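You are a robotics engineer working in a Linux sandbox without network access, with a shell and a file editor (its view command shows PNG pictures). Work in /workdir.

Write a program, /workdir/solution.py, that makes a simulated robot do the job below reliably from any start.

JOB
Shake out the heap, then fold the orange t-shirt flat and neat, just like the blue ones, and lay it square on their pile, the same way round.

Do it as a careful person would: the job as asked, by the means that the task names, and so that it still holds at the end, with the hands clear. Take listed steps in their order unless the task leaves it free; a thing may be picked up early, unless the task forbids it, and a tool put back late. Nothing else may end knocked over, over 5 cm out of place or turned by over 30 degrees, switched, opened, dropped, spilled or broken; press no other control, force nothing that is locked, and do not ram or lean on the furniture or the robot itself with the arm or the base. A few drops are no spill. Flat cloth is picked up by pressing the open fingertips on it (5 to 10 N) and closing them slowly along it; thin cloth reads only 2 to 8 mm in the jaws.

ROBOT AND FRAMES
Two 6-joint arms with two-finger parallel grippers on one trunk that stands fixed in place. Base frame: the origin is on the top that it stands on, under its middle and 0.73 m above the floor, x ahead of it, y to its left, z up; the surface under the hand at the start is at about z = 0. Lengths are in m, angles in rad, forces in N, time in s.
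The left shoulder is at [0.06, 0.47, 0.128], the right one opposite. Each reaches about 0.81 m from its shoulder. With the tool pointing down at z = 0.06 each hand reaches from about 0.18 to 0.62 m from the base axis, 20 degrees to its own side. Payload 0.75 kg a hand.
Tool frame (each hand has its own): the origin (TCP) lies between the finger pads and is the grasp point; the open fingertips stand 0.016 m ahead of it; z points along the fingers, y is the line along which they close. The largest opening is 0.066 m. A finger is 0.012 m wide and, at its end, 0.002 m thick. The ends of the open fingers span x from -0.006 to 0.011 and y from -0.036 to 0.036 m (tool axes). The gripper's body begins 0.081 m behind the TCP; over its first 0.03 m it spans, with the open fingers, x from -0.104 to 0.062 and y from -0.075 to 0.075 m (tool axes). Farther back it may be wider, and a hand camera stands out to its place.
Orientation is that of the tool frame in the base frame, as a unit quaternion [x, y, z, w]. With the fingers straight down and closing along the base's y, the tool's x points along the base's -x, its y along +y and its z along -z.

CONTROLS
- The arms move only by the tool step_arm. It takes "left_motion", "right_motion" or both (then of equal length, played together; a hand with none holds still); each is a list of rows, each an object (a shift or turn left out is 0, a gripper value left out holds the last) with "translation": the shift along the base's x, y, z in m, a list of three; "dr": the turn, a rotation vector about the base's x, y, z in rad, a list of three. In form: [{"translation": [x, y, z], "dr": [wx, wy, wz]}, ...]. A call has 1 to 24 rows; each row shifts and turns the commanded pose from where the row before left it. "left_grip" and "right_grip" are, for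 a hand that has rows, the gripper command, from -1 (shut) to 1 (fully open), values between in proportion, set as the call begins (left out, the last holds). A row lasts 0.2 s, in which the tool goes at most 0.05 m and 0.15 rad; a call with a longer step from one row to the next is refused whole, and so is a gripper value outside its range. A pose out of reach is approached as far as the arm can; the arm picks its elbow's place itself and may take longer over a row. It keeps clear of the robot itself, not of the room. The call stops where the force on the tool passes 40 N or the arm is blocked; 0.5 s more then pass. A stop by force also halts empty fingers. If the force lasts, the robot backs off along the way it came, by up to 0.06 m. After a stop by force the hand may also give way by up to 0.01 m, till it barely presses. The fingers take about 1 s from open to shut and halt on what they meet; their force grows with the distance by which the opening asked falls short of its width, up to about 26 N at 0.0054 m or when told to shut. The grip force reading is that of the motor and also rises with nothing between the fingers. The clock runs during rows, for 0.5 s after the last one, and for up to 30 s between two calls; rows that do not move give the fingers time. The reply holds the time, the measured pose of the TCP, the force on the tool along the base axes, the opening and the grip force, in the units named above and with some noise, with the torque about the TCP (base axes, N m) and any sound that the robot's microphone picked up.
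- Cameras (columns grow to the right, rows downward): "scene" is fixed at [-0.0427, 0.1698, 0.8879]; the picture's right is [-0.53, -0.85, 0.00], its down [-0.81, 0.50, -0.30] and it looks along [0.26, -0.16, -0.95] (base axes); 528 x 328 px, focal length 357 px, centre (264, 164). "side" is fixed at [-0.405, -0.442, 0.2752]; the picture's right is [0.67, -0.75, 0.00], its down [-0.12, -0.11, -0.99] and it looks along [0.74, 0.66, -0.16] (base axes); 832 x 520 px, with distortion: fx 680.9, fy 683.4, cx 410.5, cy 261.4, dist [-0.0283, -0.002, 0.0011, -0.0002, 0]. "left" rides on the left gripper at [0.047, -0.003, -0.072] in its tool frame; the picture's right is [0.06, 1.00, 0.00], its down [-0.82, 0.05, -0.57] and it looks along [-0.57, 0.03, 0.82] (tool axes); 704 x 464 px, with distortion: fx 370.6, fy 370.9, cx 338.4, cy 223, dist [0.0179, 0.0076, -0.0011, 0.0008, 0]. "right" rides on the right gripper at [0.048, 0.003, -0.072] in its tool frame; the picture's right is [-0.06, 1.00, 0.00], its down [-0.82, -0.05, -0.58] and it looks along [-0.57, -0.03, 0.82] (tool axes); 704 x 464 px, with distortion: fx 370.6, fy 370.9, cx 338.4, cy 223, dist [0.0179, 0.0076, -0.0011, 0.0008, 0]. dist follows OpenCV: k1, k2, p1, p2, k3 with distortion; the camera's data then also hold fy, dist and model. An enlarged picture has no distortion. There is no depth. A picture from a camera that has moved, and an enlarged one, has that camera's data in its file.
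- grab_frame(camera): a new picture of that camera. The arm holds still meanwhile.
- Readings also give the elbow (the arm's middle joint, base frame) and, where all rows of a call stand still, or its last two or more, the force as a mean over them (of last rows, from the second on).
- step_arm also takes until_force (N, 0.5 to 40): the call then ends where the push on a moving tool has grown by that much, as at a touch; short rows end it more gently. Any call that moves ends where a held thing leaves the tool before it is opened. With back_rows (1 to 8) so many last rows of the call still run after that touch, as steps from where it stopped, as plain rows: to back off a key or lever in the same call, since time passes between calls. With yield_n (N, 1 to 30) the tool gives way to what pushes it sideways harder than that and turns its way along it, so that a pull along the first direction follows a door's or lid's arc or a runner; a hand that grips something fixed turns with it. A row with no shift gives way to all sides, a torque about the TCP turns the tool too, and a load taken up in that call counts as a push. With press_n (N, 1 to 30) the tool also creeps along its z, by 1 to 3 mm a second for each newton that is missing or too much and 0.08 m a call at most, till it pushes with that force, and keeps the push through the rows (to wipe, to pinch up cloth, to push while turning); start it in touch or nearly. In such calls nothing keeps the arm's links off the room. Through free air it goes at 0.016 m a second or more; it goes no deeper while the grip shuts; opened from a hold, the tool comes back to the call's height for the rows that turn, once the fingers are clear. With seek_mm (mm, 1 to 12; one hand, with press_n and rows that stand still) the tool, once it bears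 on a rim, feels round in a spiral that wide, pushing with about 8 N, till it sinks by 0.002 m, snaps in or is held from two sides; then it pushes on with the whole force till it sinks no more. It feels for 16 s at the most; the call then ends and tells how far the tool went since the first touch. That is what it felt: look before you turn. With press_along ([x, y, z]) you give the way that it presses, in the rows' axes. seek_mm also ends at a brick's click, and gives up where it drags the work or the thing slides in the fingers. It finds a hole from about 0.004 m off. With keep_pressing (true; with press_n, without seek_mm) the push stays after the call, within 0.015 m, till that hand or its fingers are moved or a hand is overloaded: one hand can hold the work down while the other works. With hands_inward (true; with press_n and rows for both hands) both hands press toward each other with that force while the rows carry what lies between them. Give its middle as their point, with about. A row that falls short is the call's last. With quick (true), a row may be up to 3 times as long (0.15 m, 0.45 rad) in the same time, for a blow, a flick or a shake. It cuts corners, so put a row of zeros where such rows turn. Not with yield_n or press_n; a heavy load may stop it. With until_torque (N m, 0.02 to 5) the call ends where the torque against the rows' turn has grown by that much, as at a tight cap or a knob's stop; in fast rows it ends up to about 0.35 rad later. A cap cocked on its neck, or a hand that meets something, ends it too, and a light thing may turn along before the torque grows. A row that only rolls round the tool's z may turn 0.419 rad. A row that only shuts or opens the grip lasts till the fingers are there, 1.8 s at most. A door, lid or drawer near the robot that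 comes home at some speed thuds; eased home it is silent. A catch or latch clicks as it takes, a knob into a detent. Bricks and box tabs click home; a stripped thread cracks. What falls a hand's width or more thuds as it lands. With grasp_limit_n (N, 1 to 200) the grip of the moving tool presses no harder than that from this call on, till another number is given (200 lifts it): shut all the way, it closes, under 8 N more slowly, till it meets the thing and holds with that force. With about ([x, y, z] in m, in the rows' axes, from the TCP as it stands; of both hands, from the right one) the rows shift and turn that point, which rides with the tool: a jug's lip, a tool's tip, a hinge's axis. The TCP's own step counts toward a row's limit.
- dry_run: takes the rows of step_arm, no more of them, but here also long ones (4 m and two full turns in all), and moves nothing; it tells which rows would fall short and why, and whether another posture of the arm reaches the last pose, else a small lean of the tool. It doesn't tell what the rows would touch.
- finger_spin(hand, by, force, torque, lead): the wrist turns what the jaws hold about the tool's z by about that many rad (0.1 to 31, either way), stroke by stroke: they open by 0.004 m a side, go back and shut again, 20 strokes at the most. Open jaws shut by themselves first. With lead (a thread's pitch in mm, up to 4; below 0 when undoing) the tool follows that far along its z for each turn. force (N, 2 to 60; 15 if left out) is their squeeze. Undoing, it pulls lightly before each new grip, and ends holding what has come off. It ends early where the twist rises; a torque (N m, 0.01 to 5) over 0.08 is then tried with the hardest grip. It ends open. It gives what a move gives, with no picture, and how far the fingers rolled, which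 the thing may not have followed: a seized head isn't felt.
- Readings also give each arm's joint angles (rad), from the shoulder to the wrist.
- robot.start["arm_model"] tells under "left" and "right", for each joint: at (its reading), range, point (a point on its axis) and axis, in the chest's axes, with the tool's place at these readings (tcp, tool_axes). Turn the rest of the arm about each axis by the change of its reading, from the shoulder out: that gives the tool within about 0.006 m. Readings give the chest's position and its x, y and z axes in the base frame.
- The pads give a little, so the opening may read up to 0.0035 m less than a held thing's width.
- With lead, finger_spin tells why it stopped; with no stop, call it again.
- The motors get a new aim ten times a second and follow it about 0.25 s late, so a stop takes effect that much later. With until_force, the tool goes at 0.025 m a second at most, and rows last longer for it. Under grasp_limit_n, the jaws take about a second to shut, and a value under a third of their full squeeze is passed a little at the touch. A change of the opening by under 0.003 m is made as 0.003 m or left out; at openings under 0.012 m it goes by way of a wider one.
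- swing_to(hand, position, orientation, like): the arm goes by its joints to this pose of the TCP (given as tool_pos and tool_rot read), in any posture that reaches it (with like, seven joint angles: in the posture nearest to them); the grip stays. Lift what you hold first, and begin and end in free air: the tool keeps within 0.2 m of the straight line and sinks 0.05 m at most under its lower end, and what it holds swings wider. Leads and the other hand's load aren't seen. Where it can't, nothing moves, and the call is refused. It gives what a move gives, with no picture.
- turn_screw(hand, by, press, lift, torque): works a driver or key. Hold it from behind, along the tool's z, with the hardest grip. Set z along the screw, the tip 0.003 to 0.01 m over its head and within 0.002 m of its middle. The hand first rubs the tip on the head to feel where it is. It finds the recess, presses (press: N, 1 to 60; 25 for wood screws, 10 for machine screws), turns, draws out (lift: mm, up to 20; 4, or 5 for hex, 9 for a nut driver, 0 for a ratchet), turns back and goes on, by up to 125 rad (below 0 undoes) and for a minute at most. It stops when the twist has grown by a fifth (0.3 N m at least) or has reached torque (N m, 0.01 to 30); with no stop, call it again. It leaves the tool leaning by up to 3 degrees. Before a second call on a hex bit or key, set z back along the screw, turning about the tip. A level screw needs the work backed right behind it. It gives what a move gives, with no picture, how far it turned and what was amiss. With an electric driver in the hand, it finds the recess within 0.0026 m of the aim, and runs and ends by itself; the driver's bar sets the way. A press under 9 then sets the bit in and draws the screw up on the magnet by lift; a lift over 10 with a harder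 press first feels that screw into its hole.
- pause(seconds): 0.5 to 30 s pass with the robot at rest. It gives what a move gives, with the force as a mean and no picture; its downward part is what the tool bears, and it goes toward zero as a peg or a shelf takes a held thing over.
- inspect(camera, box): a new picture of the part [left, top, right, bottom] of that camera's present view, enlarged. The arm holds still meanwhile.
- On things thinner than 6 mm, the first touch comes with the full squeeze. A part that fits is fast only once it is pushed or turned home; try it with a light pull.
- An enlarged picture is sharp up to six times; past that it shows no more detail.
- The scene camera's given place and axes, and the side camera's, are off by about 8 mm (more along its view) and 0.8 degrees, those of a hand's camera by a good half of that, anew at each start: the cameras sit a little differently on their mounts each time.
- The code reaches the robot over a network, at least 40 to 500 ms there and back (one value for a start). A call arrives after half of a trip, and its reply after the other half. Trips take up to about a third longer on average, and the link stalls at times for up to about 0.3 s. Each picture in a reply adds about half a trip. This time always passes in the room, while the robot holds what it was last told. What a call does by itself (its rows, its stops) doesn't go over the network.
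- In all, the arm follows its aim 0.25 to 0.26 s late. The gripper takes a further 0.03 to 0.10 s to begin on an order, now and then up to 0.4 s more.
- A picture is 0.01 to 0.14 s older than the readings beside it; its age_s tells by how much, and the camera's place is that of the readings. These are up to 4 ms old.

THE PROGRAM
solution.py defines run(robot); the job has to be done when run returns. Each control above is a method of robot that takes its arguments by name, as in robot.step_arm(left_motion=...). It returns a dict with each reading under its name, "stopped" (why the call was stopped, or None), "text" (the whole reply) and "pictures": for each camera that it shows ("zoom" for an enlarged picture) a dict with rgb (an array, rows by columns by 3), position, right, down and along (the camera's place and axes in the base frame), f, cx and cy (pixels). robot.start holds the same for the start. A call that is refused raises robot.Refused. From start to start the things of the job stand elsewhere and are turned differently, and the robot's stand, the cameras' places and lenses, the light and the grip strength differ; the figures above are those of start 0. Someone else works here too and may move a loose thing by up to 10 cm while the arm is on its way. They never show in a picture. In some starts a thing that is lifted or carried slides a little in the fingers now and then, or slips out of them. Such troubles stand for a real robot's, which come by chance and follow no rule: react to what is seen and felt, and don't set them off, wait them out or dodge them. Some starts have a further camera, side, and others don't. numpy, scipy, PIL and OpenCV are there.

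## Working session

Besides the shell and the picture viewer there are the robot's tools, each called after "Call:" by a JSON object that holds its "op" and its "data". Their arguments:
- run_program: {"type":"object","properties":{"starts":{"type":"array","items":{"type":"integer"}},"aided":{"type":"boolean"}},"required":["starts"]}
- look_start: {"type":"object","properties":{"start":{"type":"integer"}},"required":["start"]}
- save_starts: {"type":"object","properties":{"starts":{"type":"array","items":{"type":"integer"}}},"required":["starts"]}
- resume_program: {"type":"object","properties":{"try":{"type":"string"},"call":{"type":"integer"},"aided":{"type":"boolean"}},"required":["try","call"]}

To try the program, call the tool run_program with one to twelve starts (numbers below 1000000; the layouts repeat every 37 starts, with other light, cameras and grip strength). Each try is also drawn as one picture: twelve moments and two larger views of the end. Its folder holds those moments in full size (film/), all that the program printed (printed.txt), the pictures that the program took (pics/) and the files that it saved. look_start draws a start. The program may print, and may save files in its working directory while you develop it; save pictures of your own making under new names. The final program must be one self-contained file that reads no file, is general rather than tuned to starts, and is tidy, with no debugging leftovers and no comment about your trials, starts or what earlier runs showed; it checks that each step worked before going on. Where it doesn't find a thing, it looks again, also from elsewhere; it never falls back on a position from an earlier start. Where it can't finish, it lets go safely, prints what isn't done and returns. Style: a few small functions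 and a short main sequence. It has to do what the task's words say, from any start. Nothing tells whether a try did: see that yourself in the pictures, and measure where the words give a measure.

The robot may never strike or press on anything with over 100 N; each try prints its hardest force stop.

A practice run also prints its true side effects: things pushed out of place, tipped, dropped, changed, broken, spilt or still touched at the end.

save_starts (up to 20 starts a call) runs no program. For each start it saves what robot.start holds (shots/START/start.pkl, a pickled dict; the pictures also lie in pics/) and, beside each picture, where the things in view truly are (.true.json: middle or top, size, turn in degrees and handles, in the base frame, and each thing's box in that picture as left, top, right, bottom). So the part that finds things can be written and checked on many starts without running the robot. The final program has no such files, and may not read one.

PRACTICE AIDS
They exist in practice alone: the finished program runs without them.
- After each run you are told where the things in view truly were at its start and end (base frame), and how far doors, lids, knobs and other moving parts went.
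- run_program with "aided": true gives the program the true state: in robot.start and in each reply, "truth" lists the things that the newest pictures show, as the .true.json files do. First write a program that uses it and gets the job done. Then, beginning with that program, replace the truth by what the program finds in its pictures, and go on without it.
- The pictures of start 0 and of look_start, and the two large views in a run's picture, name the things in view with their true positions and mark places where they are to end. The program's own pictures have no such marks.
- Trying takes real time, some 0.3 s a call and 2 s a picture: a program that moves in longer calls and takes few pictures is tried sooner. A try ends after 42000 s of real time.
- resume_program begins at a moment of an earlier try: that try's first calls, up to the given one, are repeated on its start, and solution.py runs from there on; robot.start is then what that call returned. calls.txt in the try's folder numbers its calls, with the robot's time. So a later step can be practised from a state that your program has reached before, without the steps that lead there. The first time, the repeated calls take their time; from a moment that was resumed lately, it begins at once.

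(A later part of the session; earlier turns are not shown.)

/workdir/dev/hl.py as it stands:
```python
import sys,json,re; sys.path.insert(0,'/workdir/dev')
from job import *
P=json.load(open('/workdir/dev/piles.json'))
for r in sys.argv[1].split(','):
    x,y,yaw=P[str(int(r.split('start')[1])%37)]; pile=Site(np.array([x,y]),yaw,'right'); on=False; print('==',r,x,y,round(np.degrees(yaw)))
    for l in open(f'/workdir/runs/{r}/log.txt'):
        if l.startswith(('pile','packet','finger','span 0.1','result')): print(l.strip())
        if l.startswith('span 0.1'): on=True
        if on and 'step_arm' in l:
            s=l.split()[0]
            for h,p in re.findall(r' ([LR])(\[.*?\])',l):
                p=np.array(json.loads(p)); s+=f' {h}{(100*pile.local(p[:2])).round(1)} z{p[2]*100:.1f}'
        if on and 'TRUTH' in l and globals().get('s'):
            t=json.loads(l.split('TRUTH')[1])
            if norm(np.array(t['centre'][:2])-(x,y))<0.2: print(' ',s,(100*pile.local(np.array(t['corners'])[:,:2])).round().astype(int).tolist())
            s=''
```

View /workdir/pics/m1.png

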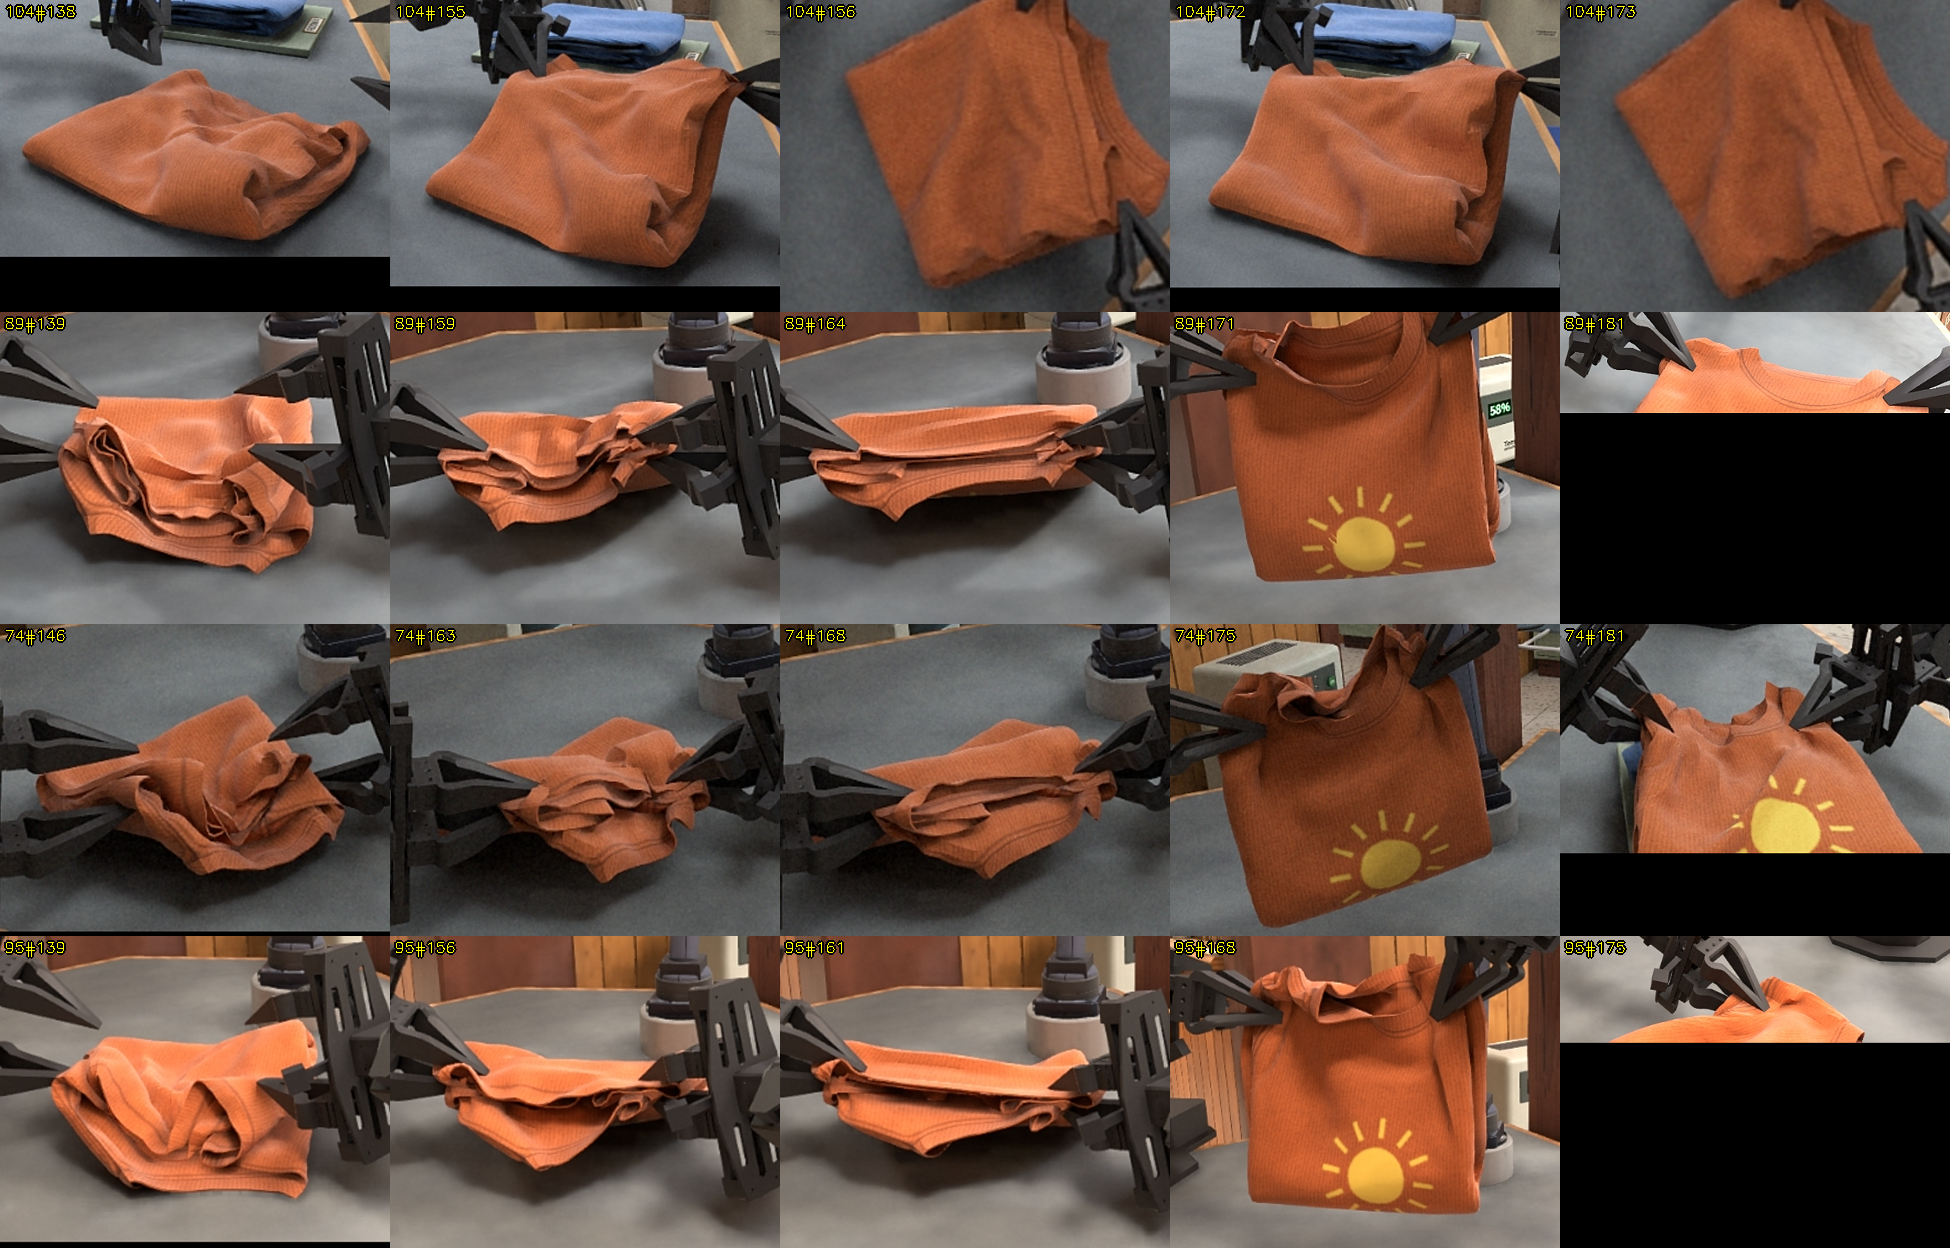

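View /workdir/pics/m0.png

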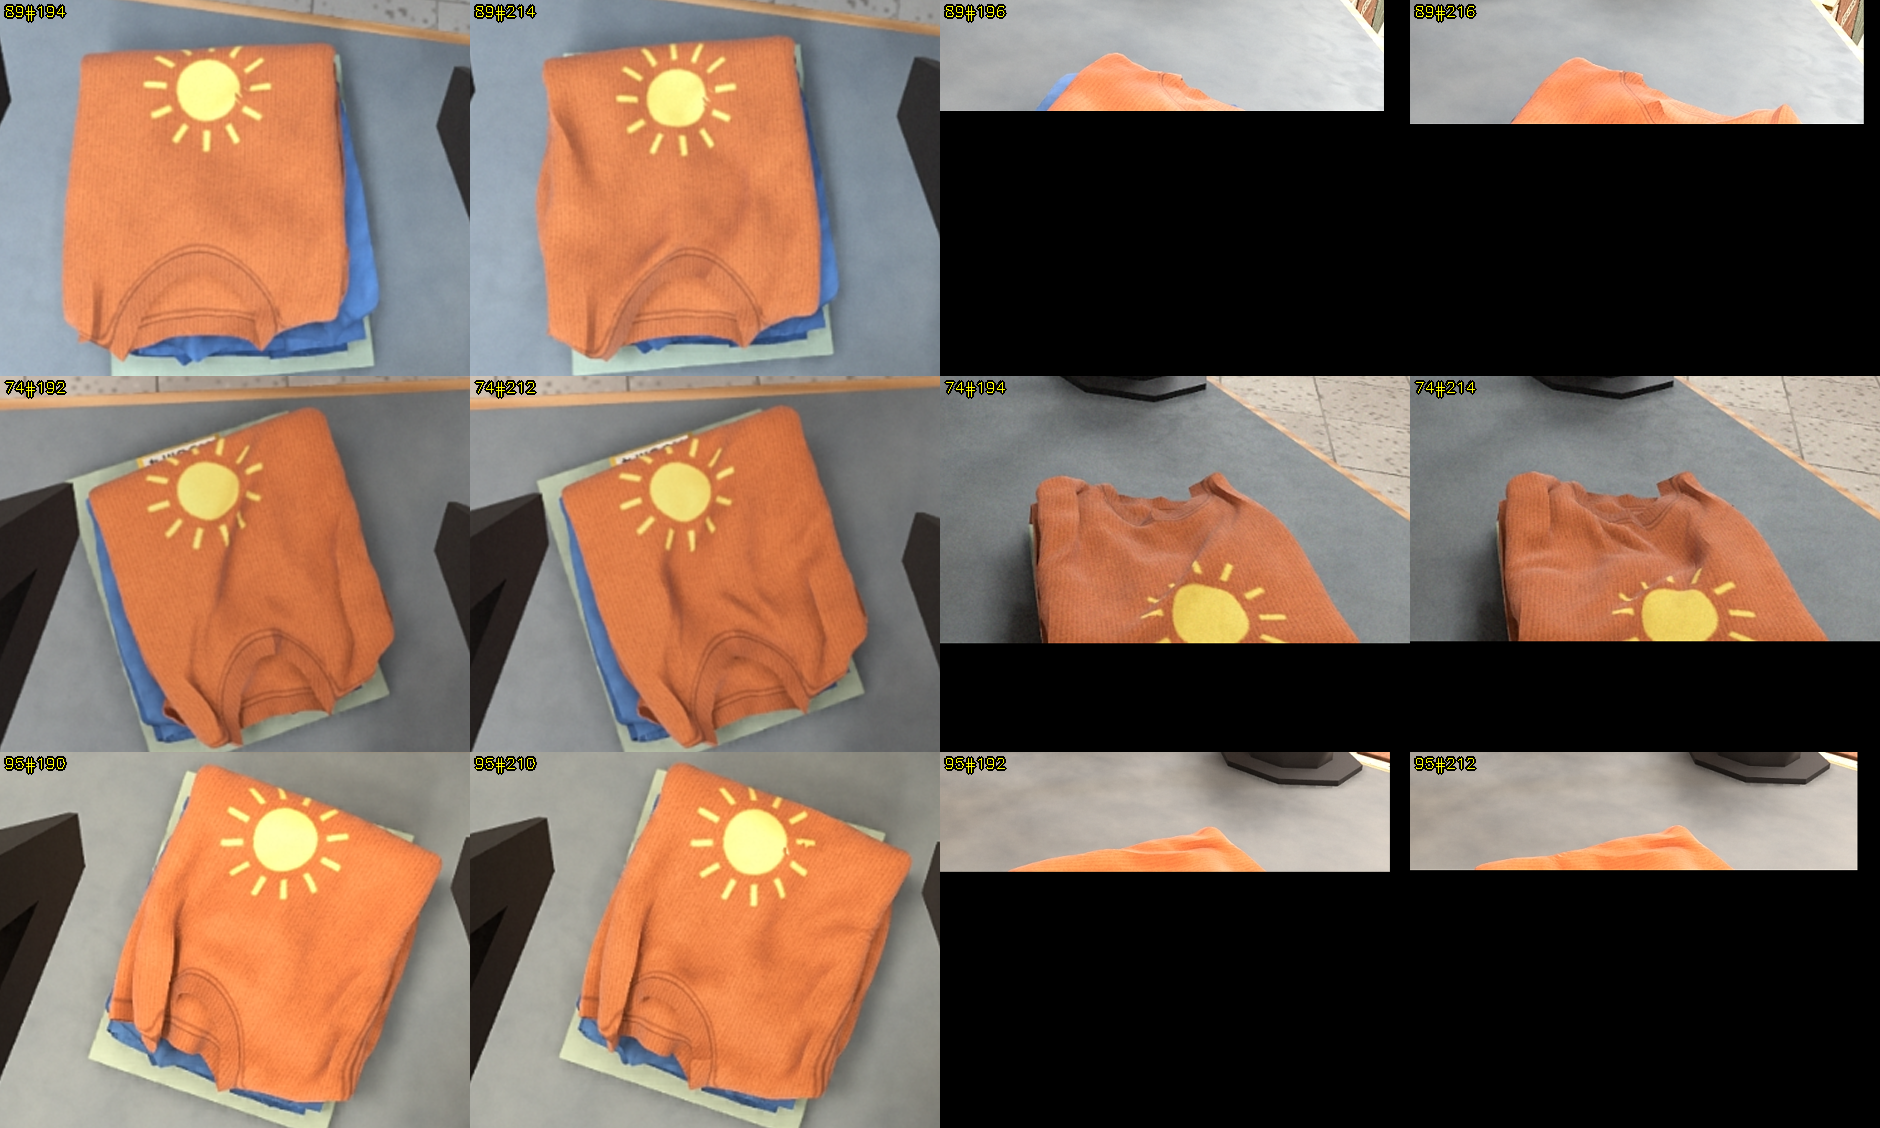

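```bash
cd /workdir; for s in 95 74 89; do grep -B3 -m1 '^packet' runs/044_start$s/log.txt | grep -o '^[0-9]* grab.*'; grep -B8 -m1 '^strip' runs/044_start$s/log.txt | grep -o '^[0-9]* grab.*';  done; python3 dev/hl.py 044_start95,044_start74,044_start89; awk '/^span 0.1/{p=1} p' runs/044_start95/log.txt | grep -v -E 'TRUTH|BLUE|^side|grab' | sed -E 's/ q=[-0-9.]+ n=[-0-9]+//g; s/step_arm //; s/_grip//g' | cut -c1-210 | head -26; python3 dev/at.py 6 325 0.19 044_95:132,149,164,176,185,193 044_74:139,156,171,182,187,195
```

```text
133 grab_frame camera=scene w=3190
96 grab_frame camera=scene w=2635
140 grab_frame camera=scene w=3279
109 grab_frame camera=scene w=2936
93 grab_frame camera=right w=2087
== 044_start95 0.565 0.249 30
pile [0.559 0.249] 28.8 seen [0.552 0.218] 0.51
packet [ 0.252 -0.045] 1.7 [0.218 0.256] fill 0.88
packet [ 0.257 -0.042] 1.66 [0.227 0.256] fill 0.86
finger left [ 0.085 -0.044] [ 0.091 -0.053] 0.124 drop 0.168 0.194
finger right [-0.085 -0.039] [-0.079 -0.044] 0.112 drop 0.151 0.194
span 0.156 0.166 -0.02
  170 L[ 6.2 12.5] z25.5 R[-10.1  14.4] z24.8 [[-11, 21], [9, 16], [8, 12], [-11, 12]]
  171 L[ 6.8 12.1] z26.2 R[-9.6 14.1] z25.5 [[-10, 21], [10, 16], [9, 12], [-11, 12]]
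  172 L[ 6.8 12.2] z25.8 R[-9.7 13.8] z25.6 [[-11, 20], [9, 16], [8, 11], [-11, 12]]
  173 L[ 5.8 -4.4] z9.7 R[-11.5  -1.6] z8.9 [[-12, 13], [7, 13], [7, -7], [-13, -5]]
  174 L[ 5.9 -4.7] z9.5 R[-11.6  -2.5] z9.4 [[-13, 12], [7, 13], [7, -7], [-13, -6]]
  177 R[-11.8  -2.7] z8.5 [[-14, 12], [6, 13], [7, -7], [-13, -6]]
  178 R[-16.6  -0.5] z11.1 [[-13, 12], [6, 13], [7, -7], [-13, -8]]
  179 R[-56.8  44.5] z20.1 [[-13, 12], [6, 13], [7, -7], [-13, -8]]
  180 L[ 7.9 -5.9] z9.6 [[-13, 11], [7, 13], [9, -8], [-11, -9]]
  181 L[ 8.4 -6.1] z9.9 [[-12, 11], [8, 13], [9, -9], [-10, -9]]
  182 L[ 8.3 -6.1] z9.6 [[-12, 11], [8, 13], [9, -9], [-10, -9]]
  183 L[ 8.1 -6.2] z8.8 [[-12, 11], [8, 13], [9, -9], [-10, -9]]
  186 L[ 8.  -6.2] z9.0 [[-12, 11], [8, 13], [9, -9], [-10, -9]]
  187 L[ 11.5 -10.4] z11.6 [[-12, 11], [8, 13], [9, -9], [-10, -9]]
  188 L[-14.8 -28.1] z20.1 [[-12, 11], [8, 13], [9, -9], [-10, -9]]
  189 L[-3.5 -2.8] z43.2 [[-12, 11], [8, 13], [9, -9], [-10, -9]]
  191 L[-14.8 -28. ] z20.1 [[-12, 11], [8, 13], [9, -9], [-10, -9]]
result [-0.012  0.013] -0.08 [0.212 0.233] out 0.013 fill 1.0 blue 0.0004 True
  194 L[-1.4  0.7] z15.2 [[-12, 11], [8, 13], [9, -9], [-10, -9]]
  195 L[-1.4  0.8] z12.0 [[-12, 11], [8, 13], [9, -9], [-10, -9]]
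  196 L[-1.3  0.8] z7.7 [[-12, 11], [8, 13], [9, -9], [-10, -9]]
  197 L[-1.3  0.6] z7.7 [[-12, 11], [8, 13], [9, -9], [-10, -9]]
  198 L[-14.8 -28.3] z20.1 [[-12, 11], [8, 13], [9, -9], [-10, -9]]
  199 L[-3.4 -3.3] z43.0 [[-12, 11], [8, 13], [9, -9], [-10, -9]]
  201 L[-14.7 -28.2] z19.9 [[-12, 11], [8, 13], [9, -9], [-10, -9]]
result [-0.011  0.013] -0.09 [0.214 0.232] out 0.013 fill 1.01 blue 0.0003 True
  204 L[-1.4  0.5] z14.8 [[-12, 11], [8, 13], [9, -9], [-10, -9]]
  205 L[-1.4  0.6] z11.4 [[-12, 11], [8, 13], [9, -9], [-10, -9]]
  206 L[-1.3  0.7] z7.7 [[-12, 11], [8, 13], [9, -9], [-10, -9]]
  207 L[-1.3  0.4] z7.7 [[-12, 11], [8, 12], [9, -9], [-10, -9]]
  208 L[-14.5 -28.6] z19.8 [[-12, 11], [8, 12], [10, -9], [-10, -9]]
  209 L[-3.5 -3.4] z43.3 [[-12, 11], [8, 12], [10, -9], [-10, -9]]
  211 L[-14.7 -28.4] z20.2 [[-12, 11], [8, 12], [10, -9], [-10, -9]]
result [-0.011  0.012] -0.08 [0.214 0.232] out 0.013 fill 1.01 blue 0.0003 True
== 044_start74 0.492 0.158 62
pile [0.489 0.157] 60.9 seen [0.486 0.155] 0.981
packet [ 0.18  -0.186] 1.74 [0.208 0.252] fill 0.9
packet [ 0.178 -0.188] 1.73 [0.206 0.256] fill 0.89
finger left [ 0.076 -0.04 ] [ 0.081 -0.049] 0.134 drop 0.174 0.194
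finger right [-0.072 -0.038] [-0.064 -0.049] 0.109 drop 0.148 0.194
span 0.14 0.169 -0.07
  177 L[ 6.5 12.5] z26.8 R[-8.9 13.6] z24.9 [[-11, 12], [-11, 18], [8, 15], [8, 10]]
  178 L[ 7.2 12.5] z26.8 R[-8.8 13.6] z25.2 [[-10, 12], [-11, 18], [9, 15], [8, 10]]
  179 L[ 7.3 -6.1] z10.3 R[-8.3 -4.4] z9.9 [[-10, -9], [-11, 12], [8, 11], [6, -10]]
  180 L[ 7.9 -6.4] z9.2 R[-8.3 -4.5] z9.7 [[-10, -9], [-11, 11], [8, 11], [6, -11]]
  183 R[-8.4 -4.5] z9.8 [[-10, -9], [-11, 11], [8, 11], [6, -11]]
  184 R[-13.4  -3.9] z12.1 [[-8, -11], [-11, 11], [8, 11], [6, -11]]
  185 R[-59.8   9.4] z19.6 [[-8, -11], [-11, 11], [8, 11], [6, -11]]
  188 L[ 7.8 -6.6] z10.5 [[-8, -11], [-11, 11], [8, 11], [6, -11]]
  189 L[12.4 -9.4] z13.2 [[-8, -11], [-11, 11], [8, 11], [7, -11]]
  190 L[ 13.2 -29.6] z20.2 [[-8, -11], [-11, 11], [8, 11], [7, -11]]
  191 L[ 1.2 -4.4] z43.5 [[-8, -11], [-11, 11], [8, 11], [7, -11]]
  193 L[ 13.1 -29.5] z20.2 [[-8, -11], [-11, 11], [8, 11], [7, -11]]
result [-0.015  0.001] 0.01 [0.199 0.229] out 0.009 fill 1.0 blue 0.0018 True
  196 L[-2.1 -0.1] z15.9 [[-8, -11], [-11, 11], [8, 11], [7, -11]]
  197 L[-2.2 -0.2] z11.0 [[-8, -11], [-11, 11], [8, 11], [7, -11]]
  198 L[-2.1 -0.1] z8.0 [[-11, -8], [-11, 11], [8, 11], [6, -11]]
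  199 L[-1.8 -0.1] z8.0 [[-11, -8], [-11, 11], [8, 11], [6, -11]]
  200 L[ 13.9 -29.9] z20.6 [[-8, -11], [-11, 11], [8, 11], [6, -11]]
  201 L[ 2.3 -4.9] z43.7 [[-8, -11], [-11, 11], [8, 11], [6, -11]]
  203 L[ 13.3 -30. ] z20.1 [[-8, -11], [-11, 11], [8, 11], [6, -11]]
result [-0.016  0.001] 0.01 [0.199 0.229] out 0.009 fill 1.0 blue 0.002 True
  206 L[-1.9 -0.8] z15.3 [[-8, -11], [-11, 11], [8, 11], [6, -11]]
  207 L[-1.9 -0.5] z11.9 [[-8, -11], [-11, 11], [8, 11], [6, -11]]
  208 L[-2.  -0.5] z7.9 [[-11, -8], [-11, 11], [8, 11], [7, -11]]
  209 L[-1.8 -0.5] z7.9 [[-11, -8], [-11, 10], [8, 11], [7, -11]]
  210 L[ 13. -30.] z19.5 [[-11, -8], [-11, 10], [8, 11], [6, -12]]
  211 L[ 1.8 -5.1] z43.0 [[-11, -8], [-11, 10], [8, 11], [6, -12]]
  213 L[ 13.4 -30.4] z19.9 [[-11, -8], [-11, 10], [8, 11], [6, -12]]
result [-0.016  0.001] 0.01 [0.198 0.229] out 0.009 fill 1.0 blue 0.0018 True
== 044_start89 0.564 0.241 56
pile [0.564 0.244] 53.8 seen [0.585 0.258] 0.951
packet [ 0.247 -0.061] 1.69 [0.211 0.257] fill 0.89
packet [ 0.248 -0.061] 1.7 [0.212 0.259] fill 0.89
finger left [ 0.092 -0.073] [ 0.093 -0.039] 0.106 drop 0.178 0.191
finger right [-0.073 -0.054] [-0.069 -0.04 ] 0.1 drop 0.154 0.191
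span 0.154 0.17 -0.11
  173 L[ 5.3 12.1] z26.5 R[-10.6  12.9] z24.5 [[-11, 12], [-10, 18], [9, 16], [7, 11]]
  174 L[ 5.8 12.1] z26.9 R[-10.6  12.8] z25.1 [[-11, 12], [-10, 18], [9, 16], [8, 11]]
  175 L[ 6.1 11.9] z27.0 R[-10.6  12.8] z25.1 [[-11, 12], [-10, 18], [9, 16], [7, 10]]
  176 L[ 8.7 -6.7] z8.9 R[-8.5 -4.4] z9.2 [[-10, -7], [-9, 13], [11, 14], [11, -9]]
  177 L[ 8.9 -6.7] z9.3 R[-8.5 -4.5] z9.1 [[-10, -7], [-9, 13], [11, 14], [11, -8]]
  178 L[ 9.2 -6.5] z9.6 R[-8.5 -4.5] z9.1 [[-10, -7], [-9, 13], [11, 14], [11, -8]]
  179 L[ 9.2 -6.5] z9.3 R[-8.6 -4.5] z8.9 [[-10, -7], [-9, 13], [11, 14], [11, -8]]
  180 L[ 9.2 -6.5] z9.3 R[-8.6 -4.5] z9.5 [[-10, -7], [-9, 13], [11, 14], [11, -8]]
  183 R[-8.6 -4.6] z8.9 [[-10, -7], [-9, 13], [11, 14], [11, -8]]
  184 R[-13.8  -4.4] z11.4 [[-6, -9], [-8, 12], [12, 13], [12, -9]]
  185 R[-69.5  14.2] z20.0 [[-6, -9], [-8, 12], [12, 13], [12, -9]]
  186 L[ 9.6 -7.2] z8.7 [[-6, -9], [-8, 12], [12, 13], [12, -9]]
  187 L[ 9.1 -6.7] z9.0 [[-6, -9], [-8, 12], [12, 13], [11, -9]]
  190 L[ 9.1 -6.6] z9.2 [[-6, -9], [-8, 12], [12, 13], [11, -8]]
  191 L[13.4 -9.4] z11.9 [[-6, -9], [-8, 12], [12, 13], [13, -10]]
  192 L[  0.1 -32.7] z20.2 [[-6, -9], [-8, 12], [12, 13], [13, -10]]
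  193 L[ 3.8 -4.8] z43.4 [[-6, -9], [-8, 12], [12, 13], [13, -10]]
  195 L[ -0.1 -32.7] z20.1 [[-6, -9], [-8, 12], [12, 13], [13, -10]]
result [0.026 0.016] -0.04 [0.214 0.232] out 0.013 fill 1.0 blue 0.004 True
  198 L[3.1 0.1] z15.1 [[-6, -9], [-8, 12], [12, 13], [13, -10]]
  199 L[3.2 0.6] z11.7 [[-6, -9], [-8, 12], [12, 13], [13, -10]]
  200 L[3.3 0.9] z7.7 [[-6, -9], [-8, 11], [12, 13], [14, -9]]
  201 L[ 1.7 -0.3] z7.6 [[-7, -10], [-8, 11], [12, 12], [13, -10]]
  202 L[ -0.2 -32.5] z20.0 [[-7, -10], [-8, 11], [12, 12], [13, -10]]
  203 L[ 3.6 -4.5] z43.4 [[-7, -10], [-8, 11], [12, 12], [13, -10]]
  205 L[ -0.5 -32.5] z20.1 [[-7, -10], [-8, 11], [12, 12], [13, -10]]
result [0.02 0.01] 0.01 [0.211 0.235] out 0.011 fill 1.0 blue 0.0022 True
  208 L[ 2.2 -0.1] z15.3 [[-7, -10], [-8, 11], [12, 12], [13, -10]]
  209 L[2.3 0.3] z11.8 [[-7, -10], [-8, 11], [12, 12], [13, -10]]
  210 L[2.3 0.6] z7.7 [[-7, -10], [-8, 11], [12, 12], [13, -10]]
  211 L[ 1.4 -0.2] z7.7 [[-7, -10], [-8, 11], [11, 11], [13, -10]]
  212 L[ -0.5 -32.3] z20.1 [[-7, -10], [-8, 11], [12, 11], [13, -10]]
  213 L[ 3.5 -4.6] z43.2 [[-7, -10], [-8, 11], [12, 11], [13, -10]]
  215 L[ -0.5 -32.6] z20.1 [[-7, -10], [-8, 11], [12, 11], [13, -10]]
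result [0.017 0.008] 0.02 [0.211 0.235] out 0.01 fill 1.0 blue 0.0008 True
  218 L[ -0.4 -32.9] z20.1 R[-69.9  14.3] z20.3 [[-7, -10], [-8, 11], [12, 11], [13, -10]]
  221 L[9. 1.] z15.3 [[-7, -10], [-8, 11], [12, 11], [13, -10]]
  222 L[9.4 2. ] z12.0 [[-7, -10], [-8, 11], [12, 11], [13, -10]]
  223 L[9.5 2.4] z7.7 [[-7, -10], [-8, 11], [12, 11], [13, -10]]
  224 L[9.6 2.4] z7.6 [[-7, -10], [-8, 10], [12, 11], [14, -10]]
  225 L[9.5 2.6] z26.0 [[-4, -4], [3, 15], [16, 5], [11, -7]]
span 0.156 0.166 -0.02
167 left=15 right=15 w=3749 t=306.1 L[0.3028, 0.0453, 0.2718] F[-3.1, 1.5, -5.2] g=0.0084 R[0.2854, -0.1286, 0.2558] F[1.9, 1.5, -6.9] g=0.0084
170 left=12 right=12 w=3798 t=310.0 L[0.6809, 0.1714, 0.2547] F[-22.0, 4.9, -3.5] g=0.0084 R[0.5495, 0.0741, 0.2484] F[-9.2, -16.4, -4.3] g=0.0084
171 left=2 right=2 w=3812 t=311.1 L[0.6849, 0.178, 0.2616] F[-25.2, 4.1, -5.2] g=0.0084 R[0.552, 0.0786, 0.2554] F[-10.1, -18.5, -4.9] g=0.0084
172 left=2 right=2 w=3827 t=312.4 L[0.6845, 0.1776, 0.2577] F[0.0, -0.9, 2.6] g=0.0084 R[0.5497, 0.0806, 0.2558] F[2.1, -1.3, 0.2] g=0.0084
173 left=12 right=12 w=3872 t=315.7 L[0.5932, 0.316, 0.097] F[1.6, -0.3, 3.4] g=0.0081 R[0.4575, 0.2059, 0.0892] F[-10.1, -16.7, 1.7] g=0.0081
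174 left=2 right=2 w=3888 t=316.8 L[0.5927, 0.319, 0.0946] F[-14.9, -2.5, 7.0] g=0.0081 R[0.4517, 0.2123, 0.0941] F[-11.6, -22.8, 2.0] g=0.0081
177 right=2 w=3912 t=318.6 R[0.4494, 0.2137, 0.0846] F[18.1, 22.3, -4.1] g=0.0081
178 right=6 right=0.09 w=3936 t=320.5 R[0.4185, 0.1704, 0.111] F[12.7, 18.8, -2.5] g=0.0363
179 right=15 right=0.09 quick=True w=3978 t=324.2 R[0.2962, -0.4205, 0.2012] F[8.9, 1.6, 2.9] g=0.0363
180 left=3 w=3994 t=325.6 L[0.6041, 0.34, 0.0964] F[-15.3, -0.8, 0.6] g=0.0081
181 left=2 w=4008 t=326.7 L[0.6071, 0.3435, 0.0991] F[-22.6, -2.9, 2.8] g=0.0081
182 left=2 w=4022 t=327.8 L[0.6067, 0.3435, 0.0964] F[4.5, 0.2, 3.1] g=0.0081
183 left=2 w=4036 t=328.9 L[0.6042, 0.3429, 0.0885] F[7.7, 0.9, 1.5] g=0.0081
186 left=2 w=4061 t=330.7 L[0.6036, 0.343, 0.0899] F[4.9, 0.2, -5.7] g=0.0081
187 left=6 left=0.09 w=4083 t=332.7 L[0.6124, 0.3963, 0.1157] F[-3.1, -1.1, -4.1] g=0.036
188 left=11 left=0.09 quick=True w=4091 t=335.6 L[0.2965, 0.4186, 0.2013] F[7.7, -1.5, 2.4] g=0.036
189 left=10 left=1.0 quick=True w=4093 t=338.3 L[0.5203, 0.2557, 0.4323] F[-15.6, 5.3, -16.0] g=0.066
191 left=9 quick=True w=4096 t=341.2 L[0.2975, 0.4173, 0.2005] F[9.5, -2.2, 3.5] g=0.066
result [-0.012  0.013] -0.08 [0.212 0.233] out 0.013 fill 1.0 blue 0.0004 True
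194 left=6 left=1.0 quick=True w=4100 t=343.8 L[0.556, 0.2362, 0.1521] F[-19.5, 8.9, -7.0] g=0.066
195 left=1 w=4100 t=344.7 L[0.5573, 0.2353, 0.1205] F[2.3, -1.2, 4.4] g=0.066
196 left=7 press_n=6 w=4117 t=346.9 L[0.5579, 0.2351, 0.0774] F[-5.3, 3.0, 9.3] g=0.0657
197 left=1 press_n=6 w=4127 t=347.8 L[0.5572, 0.2375, 0.0774] F[13.3, -12.0, 14.3] g=0.066
198 left=9 left=1.0 quick=True w=4147 t=350.4 L[0.2958, 0.4198, 0.201] F[7.9, -1.4, 3.4] g=0.066
199 left=10 left=1.0 quick=True w=4149 t=353.1 L[0.5191, 0.2605, 0.4304] F[-14.3, 4.9, -15.4] g=0.066
```

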